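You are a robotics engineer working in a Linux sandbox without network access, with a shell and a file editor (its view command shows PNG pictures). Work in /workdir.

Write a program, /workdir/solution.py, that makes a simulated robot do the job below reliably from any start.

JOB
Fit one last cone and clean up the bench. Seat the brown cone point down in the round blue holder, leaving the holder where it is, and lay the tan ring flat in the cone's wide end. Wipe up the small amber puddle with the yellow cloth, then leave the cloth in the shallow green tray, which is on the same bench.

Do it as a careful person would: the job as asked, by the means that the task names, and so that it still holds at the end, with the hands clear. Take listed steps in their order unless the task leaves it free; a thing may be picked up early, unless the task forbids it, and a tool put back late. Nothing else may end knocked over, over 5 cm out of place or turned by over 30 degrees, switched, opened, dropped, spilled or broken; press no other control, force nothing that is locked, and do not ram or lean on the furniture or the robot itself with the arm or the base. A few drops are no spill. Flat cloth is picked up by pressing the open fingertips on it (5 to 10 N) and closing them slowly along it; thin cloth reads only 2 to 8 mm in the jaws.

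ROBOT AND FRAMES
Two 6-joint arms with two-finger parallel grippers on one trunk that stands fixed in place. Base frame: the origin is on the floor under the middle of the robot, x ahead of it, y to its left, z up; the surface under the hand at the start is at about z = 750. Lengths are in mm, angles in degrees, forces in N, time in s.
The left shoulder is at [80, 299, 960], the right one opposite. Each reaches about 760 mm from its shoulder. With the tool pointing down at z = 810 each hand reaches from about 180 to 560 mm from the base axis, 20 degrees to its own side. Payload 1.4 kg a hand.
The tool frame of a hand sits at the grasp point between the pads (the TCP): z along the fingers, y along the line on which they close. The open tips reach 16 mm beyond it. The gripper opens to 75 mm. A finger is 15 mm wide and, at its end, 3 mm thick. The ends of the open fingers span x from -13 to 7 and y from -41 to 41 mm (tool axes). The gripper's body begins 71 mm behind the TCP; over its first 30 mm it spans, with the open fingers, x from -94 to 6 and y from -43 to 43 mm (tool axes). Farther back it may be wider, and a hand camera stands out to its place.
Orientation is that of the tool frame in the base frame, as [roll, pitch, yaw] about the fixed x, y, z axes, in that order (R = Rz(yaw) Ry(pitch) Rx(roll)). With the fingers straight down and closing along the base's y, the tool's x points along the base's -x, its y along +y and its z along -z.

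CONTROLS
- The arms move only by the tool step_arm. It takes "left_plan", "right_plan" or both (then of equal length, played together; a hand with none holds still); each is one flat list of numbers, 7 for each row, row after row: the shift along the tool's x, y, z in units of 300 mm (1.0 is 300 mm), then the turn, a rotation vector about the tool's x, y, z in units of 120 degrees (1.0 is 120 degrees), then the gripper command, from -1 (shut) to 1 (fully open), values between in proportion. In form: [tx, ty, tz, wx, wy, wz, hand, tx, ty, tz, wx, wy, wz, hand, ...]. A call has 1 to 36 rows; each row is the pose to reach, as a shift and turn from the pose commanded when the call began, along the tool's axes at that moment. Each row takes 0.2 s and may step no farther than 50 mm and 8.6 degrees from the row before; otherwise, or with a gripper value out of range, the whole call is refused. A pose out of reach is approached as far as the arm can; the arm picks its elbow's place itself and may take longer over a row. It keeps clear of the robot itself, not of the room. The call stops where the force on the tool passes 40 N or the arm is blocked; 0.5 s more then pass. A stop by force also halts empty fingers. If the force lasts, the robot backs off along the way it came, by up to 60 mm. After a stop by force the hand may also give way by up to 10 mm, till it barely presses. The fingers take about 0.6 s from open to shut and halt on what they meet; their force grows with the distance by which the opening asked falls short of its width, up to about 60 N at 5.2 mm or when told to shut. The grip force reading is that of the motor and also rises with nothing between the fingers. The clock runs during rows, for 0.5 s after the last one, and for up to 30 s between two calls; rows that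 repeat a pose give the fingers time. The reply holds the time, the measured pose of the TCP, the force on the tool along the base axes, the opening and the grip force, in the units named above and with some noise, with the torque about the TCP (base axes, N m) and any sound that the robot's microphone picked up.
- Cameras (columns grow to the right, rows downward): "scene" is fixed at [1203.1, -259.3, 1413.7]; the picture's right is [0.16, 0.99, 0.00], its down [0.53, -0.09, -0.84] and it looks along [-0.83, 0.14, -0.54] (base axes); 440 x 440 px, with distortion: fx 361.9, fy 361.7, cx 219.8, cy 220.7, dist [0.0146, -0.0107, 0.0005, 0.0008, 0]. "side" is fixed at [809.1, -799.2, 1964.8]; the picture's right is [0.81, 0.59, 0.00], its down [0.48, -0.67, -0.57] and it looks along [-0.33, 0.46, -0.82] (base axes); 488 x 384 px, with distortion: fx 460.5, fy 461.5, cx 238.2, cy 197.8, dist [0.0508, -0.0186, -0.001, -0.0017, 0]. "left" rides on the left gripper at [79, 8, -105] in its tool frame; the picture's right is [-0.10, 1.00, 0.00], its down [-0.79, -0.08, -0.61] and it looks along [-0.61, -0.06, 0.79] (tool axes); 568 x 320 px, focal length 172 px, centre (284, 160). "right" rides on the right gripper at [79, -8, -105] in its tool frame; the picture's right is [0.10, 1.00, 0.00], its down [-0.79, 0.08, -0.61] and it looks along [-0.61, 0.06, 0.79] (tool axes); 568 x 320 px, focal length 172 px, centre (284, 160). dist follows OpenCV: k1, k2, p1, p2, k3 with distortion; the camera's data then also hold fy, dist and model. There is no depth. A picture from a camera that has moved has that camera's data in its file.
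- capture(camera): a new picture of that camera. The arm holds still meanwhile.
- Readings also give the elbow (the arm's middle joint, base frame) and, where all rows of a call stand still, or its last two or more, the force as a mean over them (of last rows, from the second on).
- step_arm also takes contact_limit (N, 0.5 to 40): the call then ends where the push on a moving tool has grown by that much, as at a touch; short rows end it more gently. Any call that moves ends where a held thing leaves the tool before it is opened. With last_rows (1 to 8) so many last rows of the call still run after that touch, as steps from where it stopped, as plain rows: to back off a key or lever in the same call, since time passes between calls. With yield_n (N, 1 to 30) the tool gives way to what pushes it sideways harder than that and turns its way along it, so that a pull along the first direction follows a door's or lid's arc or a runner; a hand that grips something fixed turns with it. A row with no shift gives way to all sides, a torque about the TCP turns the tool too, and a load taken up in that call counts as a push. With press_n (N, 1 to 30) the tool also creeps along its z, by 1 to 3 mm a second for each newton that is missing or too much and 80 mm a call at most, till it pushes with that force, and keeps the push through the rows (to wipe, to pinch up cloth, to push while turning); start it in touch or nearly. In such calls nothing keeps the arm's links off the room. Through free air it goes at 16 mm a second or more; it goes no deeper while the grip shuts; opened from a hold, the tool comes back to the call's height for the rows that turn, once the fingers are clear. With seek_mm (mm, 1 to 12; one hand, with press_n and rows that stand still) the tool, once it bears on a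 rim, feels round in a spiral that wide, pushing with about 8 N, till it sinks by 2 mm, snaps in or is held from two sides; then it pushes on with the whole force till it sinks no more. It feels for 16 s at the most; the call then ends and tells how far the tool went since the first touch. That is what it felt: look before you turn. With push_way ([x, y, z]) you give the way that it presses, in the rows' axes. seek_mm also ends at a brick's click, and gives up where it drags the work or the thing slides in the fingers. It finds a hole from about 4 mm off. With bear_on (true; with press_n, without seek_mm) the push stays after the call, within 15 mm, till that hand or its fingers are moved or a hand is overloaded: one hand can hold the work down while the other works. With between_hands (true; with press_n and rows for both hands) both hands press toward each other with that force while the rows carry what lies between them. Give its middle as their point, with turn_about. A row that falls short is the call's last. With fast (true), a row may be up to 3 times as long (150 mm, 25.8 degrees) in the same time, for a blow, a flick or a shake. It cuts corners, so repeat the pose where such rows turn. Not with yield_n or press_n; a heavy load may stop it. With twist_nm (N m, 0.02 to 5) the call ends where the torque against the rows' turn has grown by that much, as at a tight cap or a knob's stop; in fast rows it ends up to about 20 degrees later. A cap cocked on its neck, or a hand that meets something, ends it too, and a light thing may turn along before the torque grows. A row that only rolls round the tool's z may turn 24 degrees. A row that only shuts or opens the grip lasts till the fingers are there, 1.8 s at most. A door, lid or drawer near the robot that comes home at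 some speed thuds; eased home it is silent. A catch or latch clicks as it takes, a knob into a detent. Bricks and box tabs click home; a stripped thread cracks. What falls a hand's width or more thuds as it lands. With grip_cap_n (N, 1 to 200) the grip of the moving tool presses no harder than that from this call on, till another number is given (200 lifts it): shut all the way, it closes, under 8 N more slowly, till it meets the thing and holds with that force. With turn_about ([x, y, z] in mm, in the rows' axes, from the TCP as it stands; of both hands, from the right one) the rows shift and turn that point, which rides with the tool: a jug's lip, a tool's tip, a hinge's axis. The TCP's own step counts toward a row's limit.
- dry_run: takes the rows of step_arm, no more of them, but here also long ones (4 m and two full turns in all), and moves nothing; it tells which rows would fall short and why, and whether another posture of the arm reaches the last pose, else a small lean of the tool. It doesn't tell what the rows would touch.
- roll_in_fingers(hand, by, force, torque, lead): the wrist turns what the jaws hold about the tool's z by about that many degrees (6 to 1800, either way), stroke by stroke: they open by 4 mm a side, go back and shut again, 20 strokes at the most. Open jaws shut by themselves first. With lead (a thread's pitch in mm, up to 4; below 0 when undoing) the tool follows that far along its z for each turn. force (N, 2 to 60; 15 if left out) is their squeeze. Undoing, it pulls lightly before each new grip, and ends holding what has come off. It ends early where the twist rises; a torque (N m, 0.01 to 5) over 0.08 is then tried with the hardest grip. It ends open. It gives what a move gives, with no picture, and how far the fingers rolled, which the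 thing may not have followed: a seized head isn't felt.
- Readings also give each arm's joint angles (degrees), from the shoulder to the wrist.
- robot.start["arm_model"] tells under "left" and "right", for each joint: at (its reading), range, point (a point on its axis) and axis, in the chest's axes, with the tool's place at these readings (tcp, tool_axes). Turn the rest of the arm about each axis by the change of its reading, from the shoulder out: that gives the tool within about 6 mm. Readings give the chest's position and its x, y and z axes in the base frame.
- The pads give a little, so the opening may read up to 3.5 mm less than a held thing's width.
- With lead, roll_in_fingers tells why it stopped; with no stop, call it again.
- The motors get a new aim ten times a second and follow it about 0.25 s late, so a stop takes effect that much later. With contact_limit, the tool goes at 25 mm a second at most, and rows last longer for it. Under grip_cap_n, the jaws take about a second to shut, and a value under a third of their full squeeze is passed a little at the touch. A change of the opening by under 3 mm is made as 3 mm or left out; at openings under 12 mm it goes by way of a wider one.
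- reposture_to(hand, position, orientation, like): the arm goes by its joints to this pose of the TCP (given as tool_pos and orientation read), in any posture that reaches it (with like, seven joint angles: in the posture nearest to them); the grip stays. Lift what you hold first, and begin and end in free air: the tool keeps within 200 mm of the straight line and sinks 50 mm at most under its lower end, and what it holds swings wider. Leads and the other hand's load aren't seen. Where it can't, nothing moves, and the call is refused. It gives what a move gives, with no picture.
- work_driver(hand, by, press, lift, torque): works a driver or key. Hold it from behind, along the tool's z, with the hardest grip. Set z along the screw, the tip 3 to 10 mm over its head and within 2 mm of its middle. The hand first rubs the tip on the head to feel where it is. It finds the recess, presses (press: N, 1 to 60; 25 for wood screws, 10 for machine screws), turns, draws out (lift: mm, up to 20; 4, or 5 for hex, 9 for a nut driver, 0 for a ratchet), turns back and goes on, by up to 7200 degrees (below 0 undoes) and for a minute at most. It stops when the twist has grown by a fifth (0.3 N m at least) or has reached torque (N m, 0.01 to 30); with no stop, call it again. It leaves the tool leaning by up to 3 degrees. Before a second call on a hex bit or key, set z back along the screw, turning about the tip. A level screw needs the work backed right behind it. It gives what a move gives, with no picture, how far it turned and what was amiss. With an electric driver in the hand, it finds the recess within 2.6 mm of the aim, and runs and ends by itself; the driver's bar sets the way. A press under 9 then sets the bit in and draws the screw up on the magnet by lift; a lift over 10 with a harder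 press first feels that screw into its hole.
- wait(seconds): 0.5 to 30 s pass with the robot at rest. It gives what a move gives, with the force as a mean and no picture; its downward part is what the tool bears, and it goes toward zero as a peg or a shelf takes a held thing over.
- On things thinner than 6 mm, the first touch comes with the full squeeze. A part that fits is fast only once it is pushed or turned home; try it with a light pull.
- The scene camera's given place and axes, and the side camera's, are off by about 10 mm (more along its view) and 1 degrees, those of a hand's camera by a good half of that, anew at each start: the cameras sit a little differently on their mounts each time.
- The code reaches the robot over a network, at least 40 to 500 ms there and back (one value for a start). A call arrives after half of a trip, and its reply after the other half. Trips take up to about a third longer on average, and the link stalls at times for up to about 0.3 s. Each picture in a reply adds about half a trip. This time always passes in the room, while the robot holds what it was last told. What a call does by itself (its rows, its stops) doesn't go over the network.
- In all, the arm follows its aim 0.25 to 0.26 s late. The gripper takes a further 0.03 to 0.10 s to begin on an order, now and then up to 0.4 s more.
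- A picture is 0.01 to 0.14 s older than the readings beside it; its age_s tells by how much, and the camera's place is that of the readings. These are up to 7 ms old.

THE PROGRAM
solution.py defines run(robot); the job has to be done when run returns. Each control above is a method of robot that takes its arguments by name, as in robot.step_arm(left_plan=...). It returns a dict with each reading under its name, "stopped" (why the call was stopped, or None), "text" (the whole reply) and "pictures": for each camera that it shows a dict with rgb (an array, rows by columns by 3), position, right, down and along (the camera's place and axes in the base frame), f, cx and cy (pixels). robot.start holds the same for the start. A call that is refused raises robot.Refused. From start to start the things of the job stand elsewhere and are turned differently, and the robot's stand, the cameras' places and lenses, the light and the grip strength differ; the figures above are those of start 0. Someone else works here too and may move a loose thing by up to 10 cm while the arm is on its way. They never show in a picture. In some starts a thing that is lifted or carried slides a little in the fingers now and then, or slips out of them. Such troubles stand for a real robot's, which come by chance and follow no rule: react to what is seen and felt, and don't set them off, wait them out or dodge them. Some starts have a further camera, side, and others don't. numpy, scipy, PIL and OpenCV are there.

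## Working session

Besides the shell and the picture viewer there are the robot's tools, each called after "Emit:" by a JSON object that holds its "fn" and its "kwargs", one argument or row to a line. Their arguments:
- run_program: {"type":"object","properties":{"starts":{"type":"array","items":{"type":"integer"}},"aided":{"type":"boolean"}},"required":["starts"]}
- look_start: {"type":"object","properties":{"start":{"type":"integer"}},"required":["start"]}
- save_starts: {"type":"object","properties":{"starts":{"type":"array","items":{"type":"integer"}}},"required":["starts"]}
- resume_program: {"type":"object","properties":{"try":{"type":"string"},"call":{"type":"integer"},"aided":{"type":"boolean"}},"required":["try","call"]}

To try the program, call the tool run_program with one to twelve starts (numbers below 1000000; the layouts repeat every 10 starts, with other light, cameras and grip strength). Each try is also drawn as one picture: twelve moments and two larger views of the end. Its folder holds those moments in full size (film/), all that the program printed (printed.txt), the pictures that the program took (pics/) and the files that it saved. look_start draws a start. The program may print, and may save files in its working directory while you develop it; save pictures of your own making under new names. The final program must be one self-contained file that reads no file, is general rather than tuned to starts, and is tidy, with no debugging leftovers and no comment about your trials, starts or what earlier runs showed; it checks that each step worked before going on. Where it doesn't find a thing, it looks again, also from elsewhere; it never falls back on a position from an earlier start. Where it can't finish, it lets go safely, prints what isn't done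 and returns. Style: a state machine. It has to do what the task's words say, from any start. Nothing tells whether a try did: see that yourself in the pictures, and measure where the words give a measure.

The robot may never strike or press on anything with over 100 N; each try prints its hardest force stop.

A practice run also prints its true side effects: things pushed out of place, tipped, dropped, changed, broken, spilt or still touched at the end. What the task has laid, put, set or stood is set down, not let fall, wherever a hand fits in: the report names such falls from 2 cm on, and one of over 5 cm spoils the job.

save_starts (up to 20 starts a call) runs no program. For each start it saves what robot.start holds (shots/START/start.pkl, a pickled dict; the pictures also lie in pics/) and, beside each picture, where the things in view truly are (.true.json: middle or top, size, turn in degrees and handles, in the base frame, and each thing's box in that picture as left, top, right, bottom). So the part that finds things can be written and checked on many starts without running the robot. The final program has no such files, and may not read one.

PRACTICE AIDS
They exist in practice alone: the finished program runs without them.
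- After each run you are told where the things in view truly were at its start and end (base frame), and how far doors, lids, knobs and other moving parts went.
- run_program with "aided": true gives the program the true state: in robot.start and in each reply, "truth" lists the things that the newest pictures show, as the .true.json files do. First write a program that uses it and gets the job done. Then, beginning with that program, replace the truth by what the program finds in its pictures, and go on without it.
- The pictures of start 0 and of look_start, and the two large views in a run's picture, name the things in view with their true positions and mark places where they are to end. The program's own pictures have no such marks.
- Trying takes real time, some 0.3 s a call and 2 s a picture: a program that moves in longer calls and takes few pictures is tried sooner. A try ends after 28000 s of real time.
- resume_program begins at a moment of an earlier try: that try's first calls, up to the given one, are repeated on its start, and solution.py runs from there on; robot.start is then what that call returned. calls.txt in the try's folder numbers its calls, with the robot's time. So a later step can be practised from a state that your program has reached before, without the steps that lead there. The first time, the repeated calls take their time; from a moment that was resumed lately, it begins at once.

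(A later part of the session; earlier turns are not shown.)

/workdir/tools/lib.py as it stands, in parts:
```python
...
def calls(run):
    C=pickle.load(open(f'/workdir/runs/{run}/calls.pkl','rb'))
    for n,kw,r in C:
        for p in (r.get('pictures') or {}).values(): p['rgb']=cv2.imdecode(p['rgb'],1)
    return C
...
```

Emit:
{"fn": "run_program", "kwargs": {
  "starts": [1004,2001,17005,17008,15005,15006,14002,14003,14015,14027,16006],
  "aided": true
}}

```text
start 1004: the program ran to its end; ended at 149 s after 78 calls; force stops 0; side effects: none; picture: runs/021_start1004/film.png
truly, at the start (base frame, mm): brown cone middle [329.0, 122.0, 799.0], turned 6.0 degrees; blue cone holder top [450.0, 190.0, 755.0], turned -90.0 degrees; tan ring middle [335.0, 227.0, 758.0], turned -113.0 degrees; yellow wiping cloth middle [608.0, -50.0, 751.0], its own corners [[503.0, 48.0, 751.0], [507.0, -149.0, 751.0], [706.0, -145.0, 751.0], [701.0, 52.0, 752.0]], 100% lying open; green packing tray middle [385.0, -405.0, 775.0], turned 84.0 degrees; cone holder middle [450.0, 190.0, 776.0], turned -90.0 degrees; glue bottle middle [570.0, 350.0, 804.0], turned -80.0 degrees
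truly, at the end (base frame, mm): brown cone middle [450.0, 190.0, 804.0], turned 30.0 degrees; blue cone holder top [450.0, 190.0, 755.0], turned -90.0 degrees; tan ring middle [335.0, 227.0, 758.0], turned -113.0 degrees; yellow wiping cloth middle [608.0, -50.0, 751.0], its own corners [[503.0, 48.0, 751.0], [507.0, -149.0, 751.0], [706.0, -145.0, 751.0], [701.0, 52.0, 752.0]], 100% lying open; green packing tray middle [385.0, -405.0, 775.0], turned 84.0 degrees; cone holder middle [450.0, 190.0, 776.0], turned -90.0 degrees; glue bottle middle [570.0, 350.0, 804.0], turned -80.0 degrees
take_cone: the cone slipped out
turn_cone: the cone wasn't gripped
Not done: the ring is not lying in the cone

start 2001: the program ran to its end; ended at 124 s after 64 calls; force stops 0; side effects: none; picture: runs/021_start2001/film.png
truly, at the start (base frame, mm): brown cone middle [351.0, 191.0, 799.0], turned 154.0 degrees; blue cone holder top [500.0, 240.0, 755.0], turned -90.0 degrees; tan ring middle [448.0, 342.0, 758.0], turned -174.0 degrees; yellow wiping cloth middle [658.0, 0.0, 751.0], its own corners [[553.0, 98.0, 751.0], [557.0, -99.0, 751.0], [756.0, -95.0, 751.0], [751.0, 102.0, 752.0]], 100% lying open; green packing tray middle [413.0, -237.0, 775.0], turned 0.0 degrees; cone holder middle [500.0, 240.0, 776.0], turned -90.0 degrees; glue bottle middle [620.0, 400.0, 804.0], turned -80.0 degrees
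truly, at the end (base frame, mm): brown cone middle [501.0, 240.0, 804.0], turned 151.0 degrees; blue cone holder top [501.0, 240.0, 755.0], turned -89.0 degrees; tan ring middle [448.0, 342.0, 758.0], turned -174.0 degrees; yellow wiping cloth middle [658.0, 0.0, 751.0], its own corners [[553.0, 98.0, 751.0], [557.0, -99.0, 751.0], [756.0, -95.0, 751.0], [751.0, 102.0, 752.0]], 100% lying open; green packing tray middle [413.0, -237.0, 775.0], turned 0.0 degrees; cone holder middle [501.0, 240.0, 776.0], turned -89.0 degrees; glue bottle middle [620.0, 400.0, 804.0], turned -80.0 degrees
seat_cone: the cone slipped out
Not done: the ring is not lying in the cone

start 17005: the program ran to its end; ended at 111 s after 122 calls; force stops 0; side effects: held cone on the floor; picture: runs/021_start17005/film.png
truly, at the start (base frame, mm): brown cone middle [379.0, 177.0, 799.0], turned -106.0 degrees; blue cone holder top [500.0, 190.0, 755.0], turned -90.0 degrees; tan ring middle [430.0, 336.0, 758.0], turned -57.0 degrees; yellow wiping cloth middle [658.0, -50.0, 751.0], its own corners [[553.0, 48.0, 751.0], [557.0, -149.0, 751.0], [756.0, -145.0, 751.0], [751.0, 52.0, 752.0]], 100% lying open; green packing tray middle [468.0, -343.0, 775.0], turned 11.0 degrees; cone holder middle [500.0, 190.0, 776.0], turned -90.0 degrees; glue bottle middle [620.0, 350.0, 804.0], turned -80.0 degrees
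truly, at the end (base frame, mm): brown cone middle [217.0, 150.0, 20.0], turned 40.0 degrees; blue cone holder top [500.0, 190.0, 755.0], turned -90.0 degrees; tan ring middle [430.0, 336.0, 758.0], turned -57.0 degrees; yellow wiping cloth middle [658.0, -50.0, 751.0], its own corners [[553.0, 48.0, 751.0], [557.0, -149.0, 751.0], [756.0, -145.0, 751.0], [751.0, 52.0, 752.0]], 100% lying open; green packing tray middle [468.0, -343.0, 775.0], turned 11.0 degrees; cone holder middle [500.0, 190.0, 776.0], turned -90.0 degrees; glue bottle middle [620.0, 350.0, 804.0], turned -80.0 degrees
take_cone: the cone slipped out
find_cone: the cone wasn't found
find_cone: the cone wasn't found
find_cone: the cone wasn't found
find_cone: the cone wasn't found
find_cone: the cone wasn't found
find_cone: the cone wasn't found
find_cone: the cone wasn't found
Not done: the cone is not seated in the holder; the ring is not lying in the cone

start 17008: the program ran to its end; ended at 154 s after 121 calls; force stops 0; side effects: held cone on the floor; picture: runs/021_start17008/film.png
truly, at the start (base frame, mm): brown cone middle [360.0, 190.0, 799.0], turned -90.0 degrees; blue cone holder top [500.0, 290.0, 755.0], turned -90.0 degrees; tan ring middle [413.0, 417.0, 758.0], turned 49.0 degrees; yellow wiping cloth middle [658.0, 50.0, 751.0], its own corners [[553.0, 148.0, 751.0], [557.0, -49.0, 751.0], [756.0, -45.0, 751.0], [751.0, 152.0, 752.0]], 100% lying open; green packing tray middle [433.0, -268.0, 775.0], turned 120.0 degrees; cone holder middle [500.0, 290.0, 776.0], turned -90.0 degrees; glue bottle middle [620.0, 450.0, 804.0], turned -80.0 degrees
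truly, at the end (base frame, mm): brown cone middle [460.0, -295.0, 18.0], turned -152.0 degrees; blue cone holder top [500.0, 290.0, 755.0], turned -90.0 degrees; tan ring middle [413.0, 417.0, 758.0], turned 49.0 degrees; yellow wiping cloth middle [658.0, 50.0, 751.0], its own corners [[553.0, 148.0, 751.0], [557.0, -49.0, 751.0], [756.0, -45.0, 751.0], [751.0, 152.0, 752.0]], 100% lying open; green packing tray middle [433.0, -268.0, 775.0], turned 120.0 degrees; cone holder middle [500.0, 290.0, 776.0], turned -90.0 degrees; glue bottle middle [620.0, 450.0, 804.0], turned -80.0 degrees
take_cone: the cone slipped out
find_cone: the cone wasn't found
find_cone: the cone wasn't found
find_cone: the cone wasn't found
find_cone: the cone wasn't found
find_cone: the cone wasn't found
find_cone: the cone wasn't found
find_cone: the cone wasn't found
Not done: the cone is not seated in the holder; the ring is not lying in the cone

start 15005: the program ran to its end; ended at 84 s after 47 calls; force stops 0; side effects: dish ring doesn't lie flat; picture: runs/021_start15005/film.png
truly, at the start (base frame, mm): brown cone middle [379.0, 177.0, 799.0], turned -106.0 degrees; blue cone holder top [500.0, 190.0, 755.0], turned -90.0 degrees; tan ring middle [430.0, 336.0, 758.0], turned -57.0 degrees; yellow wiping cloth middle [658.0, -50.0, 751.0], its own corners [[553.0, 48.0, 751.0], [557.0, -149.0, 751.0], [756.0, -145.0, 751.0], [751.0, 52.0, 752.0]], 100% lying open; green packing tray middle [468.0, -343.0, 775.0], turned 11.0 degrees; cone holder middle [500.0, 190.0, 776.0], turned -90.0 degrees; glue bottle middle [620.0, 350.0, 804.0], turned -80.0 degrees
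truly, at the end (base frame, mm): brown cone middle [501.0, 190.0, 804.0], turned -89.0 degrees; blue cone holder top [501.0, 190.0, 755.0], turned -90.0 degrees; tan ring middle [539.0, 226.0, 778.0], turned 176.0 degrees; yellow wiping cloth middle [658.0, -50.0, 751.0], its own corners [[553.0, 48.0, 751.0], [557.0, -149.0, 751.0], [756.0, -145.0, 751.0], [751.0, 52.0, 752.0]], 100% lying open; green packing tray middle [468.0, -343.0, 775.0], turned 11.0 degrees; cone holder middle [501.0, 190.0, 776.0], turned -90.0 degrees; glue bottle middle [620.0, 350.0, 804.0], turned -80.0 degrees
lay_ring: the ring slipped out
draw_ring: there is no room to take the ring
draw_ring: there is no room to take the ring
draw_ring: there is no room to take the ring
draw_ring: there is no room to take the ring
Not done: the ring is not lying in the cone

start 15006: the program ran to its end; ended at 180 s after 95 calls; force stops 0; side effects: none; picture: runs/021_start15006/film.png
truly, at the start (base frame, mm): brown cone middle [334.0, 109.0, 799.0], turned -73.0 degrees; blue cone holder top [450.0, 190.0, 755.0], turned -90.0 degrees; tan ring middle [392.0, 303.0, 758.0], turned 39.0 degrees; yellow wiping cloth middle [608.0, -50.0, 751.0], its own corners [[503.0, 48.0, 751.0], [507.0, -149.0, 751.0], [706.0, -145.0, 751.0], [701.0, 52.0, 752.0]], 100% lying open; green packing tray middle [383.0, -397.0, 775.0], turned 6.0 degrees; cone holder middle [450.0, 190.0, 776.0], turned -90.0 degrees; glue bottle middle [570.0, 350.0, 804.0], turned -80.0 degrees
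truly, at the end (base frame, mm): brown cone middle [473.0, 156.0, 804.0], turned -103.0 degrees; blue cone holder top [473.0, 156.0, 755.0], turned -103.0 degrees; tan ring middle [447.0, 223.0, 758.0], turned 64.0 degrees; yellow wiping cloth middle [608.0, -50.0, 751.0], its own corners [[503.0, 48.0, 751.0], [507.0, -149.0, 751.0], [706.0, -145.0, 751.0], [701.0, 52.0, 752.0]], 100% lying open; green packing tray middle [383.0, -397.0, 775.0], turned 6.0 degrees; cone holder middle [473.0, 156.0, 776.0], turned -103.0 degrees; glue bottle middle [570.0, 350.0, 804.0], turned -80.0 degrees
lay_ring: the ring slipped out
draw_ring: there is no room to take the ring
Not done: the ring is not lying in the cone

start 14002: the program ran to its end; ended at 103 s after 60 calls; force stops 0; side effects: dish ring doesn't lie flat; picture: runs/021_start14002/film.png
truly, at the start (base frame, mm): brown cone middle [354.0, 215.0, 799.0], turned 0.0 degrees; blue cone holder top [450.0, 290.0, 755.0], turned -90.0 degrees; tan ring middle [354.0, 403.0, 758.0], turned 1.0 degrees; yellow wiping cloth middle [608.0, 50.0, 751.0], its own corners [[503.0, 148.0, 751.0], [507.0, -49.0, 751.0], [706.0, -45.0, 751.0], [701.0, 152.0, 752.0]], 100% lying open; green packing tray middle [406.0, -289.0, 775.0], turned 99.0 degrees; cone holder middle [450.0, 290.0, 776.0], turned -90.0 degrees; glue bottle middle [570.0, 450.0, 804.0], turned -80.0 degrees; glue bottle cap middle [710.0, 455.0, 845.0], turned -100.0 degrees
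truly, at the end (base frame, mm): brown cone middle [450.0, 290.0, 804.0], turned 30.0 degrees; blue cone holder top [450.0, 290.0, 755.0], turned -90.0 degrees; tan ring middle [448.0, 275.0, 855.0], turned -6.0 degrees; yellow wiping cloth middle [608.0, 50.0, 751.0], its own corners [[503.0, 148.0, 751.0], [507.0, -49.0, 751.0], [706.0, -45.0, 751.0], [701.0, 152.0, 752.0]], 100% lying open; green packing tray middle [406.0, -289.0, 775.0], turned 99.0 degrees; cone holder middle [450.0, 290.0, 776.0], turned -90.0 degrees; glue bottle middle [570.0, 450.0, 804.0], turned -80.0 degrees
lay_ring: the ring slipped out
The job is done.

start 14003: the program ran to its end; ended at 97 s after 57 calls; force stops 0; side effects: none; picture: runs/021_start14003/film.png
truly, at the start (base frame, mm): brown cone middle [260.0, 190.0, 799.0], turned -90.0 degrees; blue cone holder top [400.0, 290.0, 755.0], turned -90.0 degrees; tan ring middle [300.0, 379.0, 758.0], turned 39.0 degrees; yellow wiping cloth middle [558.0, 50.0, 751.0], its own corners [[453.0, 148.0, 751.0], [457.0, -49.0, 751.0], [656.0, -45.0, 751.0], [651.0, 152.0, 752.0]], 100% lying open; green packing tray middle [372.0, -301.0, 775.0], turned 29.0 degrees; cone holder middle [400.0, 290.0, 776.0], turned -90.0 degrees; glue bottle middle [520.0, 450.0, 804.0], turned -80.0 degrees; glue bottle cap middle [660.0, 455.0, 845.0], turned -100.0 degrees
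truly, at the end (base frame, mm): brown cone middle [400.0, 290.0, 804.0], turned -30.0 degrees; blue cone holder top [400.0, 290.0, 755.0], turned -90.0 degrees; tan ring middle [400.0, 289.0, 846.0], turned -90.0 degrees; yellow wiping cloth middle [558.0, 50.0, 751.0], its own corners [[453.0, 148.0, 751.0], [457.0, -49.0, 751.0], [656.0, -45.0, 751.0], [651.0, 152.0, 752.0]], 100% lying open; green packing tray middle [372.0, -301.0, 775.0], turned 29.0 degrees; cone holder middle [400.0, 290.0, 776.0], turned -90.0 degrees; glue bottle middle [520.0, 450.0, 804.0], turned -80.0 degrees; bench scale tare button middle [614.0, -205.0, 769.0], slid to -0.0 (shut 0.0, open 2.0); glue bottle cap middle [660.0, 455.0, 845.0], turned -100.0 degrees
truly, parts that move: bench scale tare button slides from 0 (shut) to 2 (open) mm: -0 at the start, -0 to -0 on the way, -0 at the end
lay_ring: the ring slipped out
The job is done.

start 14015: the program ran to its end; ended at 191 s after 89 calls; force stops 0; side effects: dish ring doesn't lie flat; picture: runs/021_start14015/film.png
truly, at the start (base frame, mm): brown cone middle [379.0, 177.0, 799.0], turned -106.0 degrees; blue cone holder top [500.0, 190.0, 755.0], turned -90.0 degrees; tan ring middle [430.0, 336.0, 758.0], turned -58.0 degrees; yellow wiping cloth middle [658.0, -50.0, 751.0], its own corners [[553.0, 48.0, 751.0], [557.0, -149.0, 751.0], [756.0, -145.0, 751.0], [751.0, 52.0, 752.0]], 100% lying open; green packing tray middle [468.0, -343.0, 775.0], turned 11.0 degrees; cone holder middle [500.0, 190.0, 776.0], turned -90.0 degrees; glue bottle middle [620.0, 350.0, 804.0], turned -80.0 degrees
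truly, at the end (base frame, mm): brown cone middle [501.0, 190.0, 804.0], turned -89.0 degrees; blue cone holder top [501.0, 190.0, 755.0], turned -89.0 degrees; tan ring middle [509.0, 202.0, 852.0], turned -123.0 degrees; yellow wiping cloth middle [658.0, -50.0, 751.0], its own corners [[553.0, 48.0, 751.0], [557.0, -149.0, 751.0], [756.0, -145.0, 751.0], [751.0, 52.0, 752.0]], 100% lying open; green packing tray middle [468.0, -343.0, 775.0], turned 11.0 degrees; cone holder middle [501.0, 190.0, 776.0], turned -89.0 degrees; glue bottle middle [620.0, 350.0, 804.0], turned -80.0 degrees
lay_ring: the ring slipped out
Not done: the ring is not lying in the cone

start 14027: the program ran to its end; ended at 113 s after 63 calls; force stops 0; side effects: none; picture: runs/021_start14027/film.png
truly, at the start (base frame, mm): brown cone middle [331.0, 116.0, 799.0], turned -161.0 degrees; blue cone holder top [450.0, 190.0, 755.0], turned -90.0 degrees; tan ring middle [355.0, 244.0, 758.0], turned 157.0 degrees; yellow wiping cloth middle [608.0, -50.0, 751.0], its own corners [[503.0, 48.0, 751.0], [507.0, -149.0, 751.0], [706.0, -145.0, 751.0], [701.0, 52.0, 752.0]], 100% lying open; green packing tray middle [389.0, -353.0, 775.0], turned 36.0 degrees; cone holder middle [450.0, 190.0, 776.0], turned -90.0 degrees; glue bottle middle [570.0, 350.0, 804.0], turned -80.0 degrees; bench scale tare button middle [664.0, -305.0, 769.0], slid to -0.0 (shut 0.0, open 2.0)
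truly, at the end (base frame, mm): brown cone middle [464.0, 185.0, 804.0], turned -154.0 degrees; blue cone holder top [464.0, 185.0, 755.0], turned -94.0 degrees; tan ring middle [463.0, 185.0, 845.0], turned 146.0 degrees; yellow wiping cloth middle [608.0, -50.0, 751.0], its own corners [[503.0, 48.0, 751.0], [507.0, -149.0, 751.0], [706.0, -145.0, 751.0], [701.0, 52.0, 752.0]], 100% lying open; green packing tray middle [389.0, -353.0, 775.0], turned 36.0 degrees; cone holder middle [464.0, 185.0, 776.0], turned -94.0 degrees; glue bottle middle [570.0, 350.0, 804.0], turned -80.0 degrees
truly, parts that move: bench scale tare button slides from 0 (shut) to 2 (open) mm: -0 at the start, -0 to -0 on the way, -0 at the end
check_ring: the cone is no longer as it was
The job is done.

start 16006: the program ran to its end; ended at 89 s after 52 calls; force stops 0; side effects: none; picture: runs/021_start16006/film.png
truly, at the start (base frame, mm): brown cone middle [334.0, 109.0, 799.0], turned -73.0 degrees; blue cone holder top [450.0, 190.0, 755.0], turned -90.0 degrees; tan ring middle [392.0, 303.0, 758.0], turned 39.0 degrees; yellow wiping cloth middle [608.0, -50.0, 751.0], its own corners [[503.0, 48.0, 751.0], [507.0, -149.0, 751.0], [706.0, -145.0, 751.0], [701.0, 52.0, 752.0]], 100% lying open; green packing tray middle [383.0, -397.0, 775.0], turned 6.0 degrees; cone holder middle [450.0, 190.0, 776.0], turned -90.0 degrees; glue bottle middle [570.0, 350.0, 804.0], turned -80.0 degrees
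truly, at the end (base frame, mm): brown cone middle [450.0, 190.0, 804.0], turned -90.0 degrees; blue cone holder top [450.0, 190.0, 755.0], turned -90.0 degrees; tan ring middle [450.0, 190.0, 845.0], turned -30.0 degrees; yellow wiping cloth middle [608.0, -50.0, 751.0], its own corners [[503.0, 48.0, 751.0], [507.0, -149.0, 751.0], [706.0, -145.0, 751.0], [701.0, 52.0, 752.0]], 100% lying open; green packing tray middle [383.0, -397.0, 775.0], turned 6.0 degrees; cone holder middle [450.0, 190.0, 776.0], turned -90.0 degrees; glue bottle middle [570.0, 350.0, 804.0], turned -80.0 degrees
take_ring: the left hand can't reach [520. 430. 880.]
The job is done.
```

```bash
cd /workdir && for s in 14002 14015; do echo == $s; grep -E ' laid |error|STATE level' runs/021_start$s/log.txt | cut -c1-110|head -12;  grep -A1 ' laid ' runs/021_start$s/log.txt | grep -o '(tan ring[^)]*)[^)]*)' | tr '\n' ' '; echo; done; echo; grep -E 'STATE|TROUB|TEXT|MOVED' runs/021_start15006/log.txt | grep -v next_step | tail -22 | cut -c1-100 | tr '\n' ';' ; grep -A12 'STATE draw_ring' runs/021_start15006/log.txt | head -14 | cut -c1-200;  python3 -c "
import cv2,sys,glob,numpy as np
ims=[cv2.resize(cv2.imread(sorted(glob.glob(f'/workdir/runs/021_start{s}/pics/*left.png'))[k])[20:170,210:360],None,fx=2,fy=2,interpolation=cv2.INTER_CUBIC) for s,k in ((14002,-2),(14002,-1),(14015,-7),(14015,-1))]
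cv2.imwrite('/workdir/view/a.png',np.hstack(ims))"
```

```text
== 14002
[39 60] error [-2.5 -18.8 23.1 -6.7 18.1 15.5]
[47 73] laid 0.81 0.91 53 [-14.4 -15.4 -6.4 -51.6 -1.7 27.6]
[47 73] STATE level_ring
[53 87] laid 0.85 0.67 27 [2.6 -2.5 1.4 4.0 7.3 -22.6]
[53 87] STATE level_ring
[59 100] laid 0.8 0.64 27 [-0.5 2.5 0.8 -6.6 -1.3 -20.5]
(tan ring (445 275 854) -11 36 (830 878) (tan ring (448 274 855) -7 46 (828 882) (tan ring (448 275 855) -6 45 (828 881) 
== 14015
[40 72] error [10.6 15.3 18.6 17.8 10.2 -23.6]
[48 87] laid 0.67 0.73 35 [11.1 3.2 -10.6 -20.3 -1.0 19.3]
[48 87] STATE level_ring
[54 102] laid 0.61 0.74 37 [-5.0 -0.5 -5.6 17.8 -8.3 17.2]
[54 102] STATE level_ring
[60 117] laid 0.94 0.82 56 [-17.7 -5.4 5.2 -4.2 29.6 26.0]
[60 117] STATE level_ring
[66 132] laid 0.94 0.78 55 [-17.9 -5.0 5.7 -2.6 29.9 24.6]
[66 132] STATE level_ring
[72 146] laid 0.63 0.76 41 [10.7 1.6 -9.2 -21.4 -1.6 13.3]
[72 146] STATE level_ring
[78 160] laid 0.66 0.73 36 [10.8 1.5 -9.5 -21.8 -1.2 13.9]
(tan ring (508 204 852) -117 31 (828 877) (tan ring (508 202 852) -121 30 (828 876) (tan ring (508 202 852) -122 31 (827 877) (tan ring (509 202 852) -123 32 (826 878) (tan ring (509 202 852) -122 32 (826 878) (tan ring (509 202 852) -123 32 (826 878) (tan ring (509 202 852) -122 32 (827 877) 

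[38 72] STATE recover;[38 72] STATE find_ring;[40 72] STATE take_ring;[40 72] STATE draw_ring;[49 92] STATE find_ring;[51 92] STATE take_ring;[51 92] STATE draw_ring;[61 113] STATE find_ring;[63 113] STATE take_ring;[63 113] STATE draw_ring;[71 132] STATE find_ring;[73 132] STATE take_ring;[73 132] STATE draw_ring;[82 152] STATE find_ring;[84 152] STATE take_ring;[84 152] STATE draw_ring;[92 173] STATE find_ring;[94 173] STATE take_ring;[94 173] STATE draw_ring;[94 173] TROUBLE there is no room to take the ring;[94 173] STATE recover;[94 173] STATE withdraw;[40 72] STATE draw_ring
[42 76] move left [395.7 322.6 900.0] off [-1.5 -1.8 2.8 0.1 -0.2 -0.4] F [1.5 0.7 0.0] w 21.1 el 97.9
[43 79] move left [405.8 280.9 795.4] off [2.6 0.1 1.1 -0.4 -0.1 0.2] F [-0.4 -0.4 2.0] w 0.6 el 108.3
[44 80] move left [405.8 280.9 795.4] off [-1.2 0.0 -2.2 0.0 0.2 0.0] F [2.0 0.4 -0.9] w 0.6 el 109.2
[45 83] move left [408.5 270.0 773.1] off [-2.7 5.4 5.5 0.8 0.9 0.3] F [-3.7 2.5 8.7] w 1 el 109.5
[47 88] move left [350.7 318.3 799.9] off [-11.1 1.2 0.5 0.3 2.5 0.1] F [3.3 1.2 -3.2] w 0 el 120.4
[48 90] move left [331.9 367.6 900.0] off [1.8 -1.2 1.5 -0.1 0.3 0.0] F [0.0 0.2 -2.2] w 0 el 105.4
[49 92] move left [352.5 305.1 917.6] off [-1.1 0.8 1.2 0.2 -0.3 0.0] F [4.4 1.2 -0.8] w 74.9 el 115.4
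[49 92] STATE next_step
[49 92] STATE find_ring
[50 92] survey left holder:0.98/0.61[450.7 187.5 89.7] cone:0.98/0.58[449.7 188.0 89.9] ring:0.95/0.91NO
[51 92] survey scene holder:0.98/0.62[450.3 187.6 89.7] tray:0.94/0.93[383.8 -400.4 5.9] cone:0.96/0.77[449.6 188.1 89.9] ring:0.96/0.88[417.9 252.6 -174.0]
[51 92] STATE take_ring
--
```

View /workdir/view/a.png

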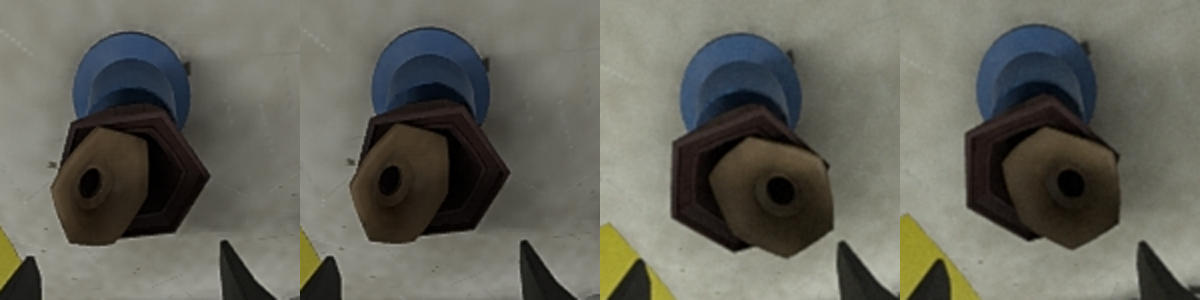

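```bash
cd /workdir && cat > /tmp/t6.py <<'EOF'
import sys; sys.path.insert(0,'/workdir/tools')
from lib import *
for k,(n,kw,r) in enumerate(calls(sys.argv[1])):
    if k>=int(sys.argv[2]) and r.get('pictures'):
        print(k,list(r['pictures']),[(t['name'][-6:],t['centre'],t.get('yaw'),t.get('tilt')) for t in r['truth'] if t['name'] in sys.argv[3].split(',')])
EOF
python3 /tmp/t6.py 021_start15006 38 'tan ring,cone holder'; grep -A5 'STATE draw_ring' runs/021_start15006/log.txt | grep -E ' 7[67].\..\] off' | cut -c1-130; python3 /tmp/t6.py 021_start15005 38 'tan ring' | head -3;  grep survey runs/021_start15005/log.txt | tail -2 | cut -c1-200; grep -B3 -A1 "wasn't gripped" runs/021_start1004/log.txt | cut -c1-200
```

```text
39 ['left'] [('n ring', [406.0, 257.0, 758.0], 65.0, 180), ('holder', [450.0, 190.0, 776.0], -90.0, 0)]
40 ['scene'] [('n ring', [406.0, 257.0, 758.0], 65.0, 180), ('holder', [450.0, 190.0, 776.0], -90.0, 0)]
50 ['left'] [('n ring', [407.0, 251.0, 758.0], 65.0, 180), ('holder', [450.0, 190.0, 776.0], -90.0, 0), ('holder', [600.0, 600.0, 776.0], -90.0, 0)]
51 ['scene'] [('n ring', [407.0, 251.0, 758.0], 65.0, 180), ('holder', [450.0, 190.0, 776.0], -90.0, 0), ('holder', [600.0, 600.0, 776.0], -90.0, 0)]
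62 ['left'] [('n ring', [406.0, 247.0, 758.0], 67.0, 180), ('holder', [450.0, 190.0, 776.0], -90.0, 0), ('holder', [600.0, 600.0, 776.0], -90.0, 0)]
63 ['scene'] [('n ring', [406.0, 247.0, 758.0], 67.0, 180), ('holder', [450.0, 190.0, 776.0], -90.0, 0), ('holder', [600.0, 600.0, 776.0], -90.0, 0)]
72 ['left'] [('n ring', [417.0, 238.0, 758.0], 66.0, 180), ('holder', [459.0, 178.0, 776.0], -91.0, 0), ('holder', [600.0, 600.0, 776.0], -90.0, 0)]
73 ['scene'] [('n ring', [417.0, 238.0, 758.0], 66.0, 180), ('holder', [459.0, 178.0, 776.0], -91.0, 0), ('holder', [600.0, 600.0, 776.0], -90.0, 0)]
83 ['left'] [('n ring', [432.0, 229.0, 758.0], 65.0, 180), ('holder', [467.0, 166.0, 776.0], -96.0, 0), ('holder', [600.0, 600.0, 776.0], -90.0, 0)]
84 ['scene'] [('n ring', [432.0, 229.0, 758.0], 65.0, 180), ('holder', [467.0, 166.0, 776.0], -96.0, 0), ('holder', [600.0, 600.0, 776.0], -90.0, 0)]
93 ['left'] [('n ring', [447.0, 223.0, 758.0], 64.0, 180), ('holder', [473.0, 156.0, 776.0], -103.0, 0), ('holder', [600.0, 600.0, 776.0], -90.0, 0)]
94 ['scene'] [('n ring', [447.0, 223.0, 758.0], 64.0, 180), ('holder', [473.0, 156.0, 776.0], -103.0, 0), ('holder', [600.0, 600.0, 776.0], -90.0, 0)]
[45 83] move left [408.5 270.0 773.1] off [-2.7 5.4 5.5 0.8 0.9 0.3] F [-3.7 2.5 8.7] w 1 el 109.5
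[57 104] move left [410.0 265.1 773.1] off [-1.2 4.9 6.0 0.3 0.2 0.7] F [-2.5 2.8 8.3] w 0.6 el 109.4
[67 123] move left [403.7 260.1 772.5] off [-5.9 3.6 6.6 -0.2 1.4 0.8] F [-5.8 3.6 11.4] w 0 el 127.4
[78 144] move left [412.8 251.3 771.5] off [-1.2 3.8 4.3 -0.5 -0.1 0.5] F [-6.0 2.3 12.5] w 0 el 134.9
[88 163] move left [426.5 244.9 770.2] off [2.8 3.6 5.3 -0.2 -0.8 0.9] F [-4.4 2.5 9.2] w 0 el 140.5
42 ['left'] [('n ring', [539.0, 226.0, 778.0], 176.0, 125)]
43 ['scene'] [('n ring', [539.0, 226.0, 778.0], 176.0, 125)]
44 ['left'] [('n ring', [539.0, 226.0, 778.0], 176.0, 125)]
[45 66] survey left holder:0.98/0.56[508.4 180.9 30.1] cone:0.99/0.86[508.3 181.7 30.3] ring:0.78/0.43[543.5 205.8 114.8]
[46 66] survey left holder:0.99/0.55[508.4 180.9 30.1] cone:0.99/0.83[508.3 181.6 30.3] ring:0.83/0.43[543.7 205.6 112.0]
[26 52] move left [334.7 124.8 772.0] off [-0.6 0.4 -0.8 -0.1 0.2 0.1] F [0.6 -0.1 -1.4] w 61.9 el 120.3
[27 52] survey left cone*:0.88/0.52[343.4 129.7 30.3] ring:0.92/0.53[338.7 222.4 -112.2]
[29 56] grip left 20 58.3 -> 58.2 10.6 F [0.8 -0.4 0.8]
[30 58] TROUBLE the cone wasn't gripped
[30 58]    TRUE (brown cone (328 130 768) -31 71 (702 834) ) (tan ring (335 227 758) -113 0 (750 766) ) (yellow wiping cloth (608 -50 751) None None None 752) (cone holder (450 190 776) -90 0 (750 802
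```

```bash
cd /workdir && ls runs/021_start15006/film/ runs/021_start15006/pics | tr '\n' ' ' | sed 's/[0-9a-z_]*.json//g' | cut -c1-900
```

```text
runs/021_start15006/film/: 00_0s.png 01_18s.png 02_32s.png 03_52s.png 04_72s.png 05_87s.png 06_93s.png 07_111s.png 08_128s.png 09_149s.png 10_163s.png 11_180s.png  runs/021_start15006/pics:  000_left.png  000_right.png  000_scene.png  000_side.png  005_left.png  007_left.png  010_left.png  015_left.png  018_left.png  027_left.png  030_left.png  034_left.png  038_left.png  043_left.png  050_left.png  051_scene.png  064_left.png  065_scene.png  079_left.png  080_scene.png  091_left.png  092_scene.png  104_left.png  105_scene.png  116_left.png  117_scene.png 
```

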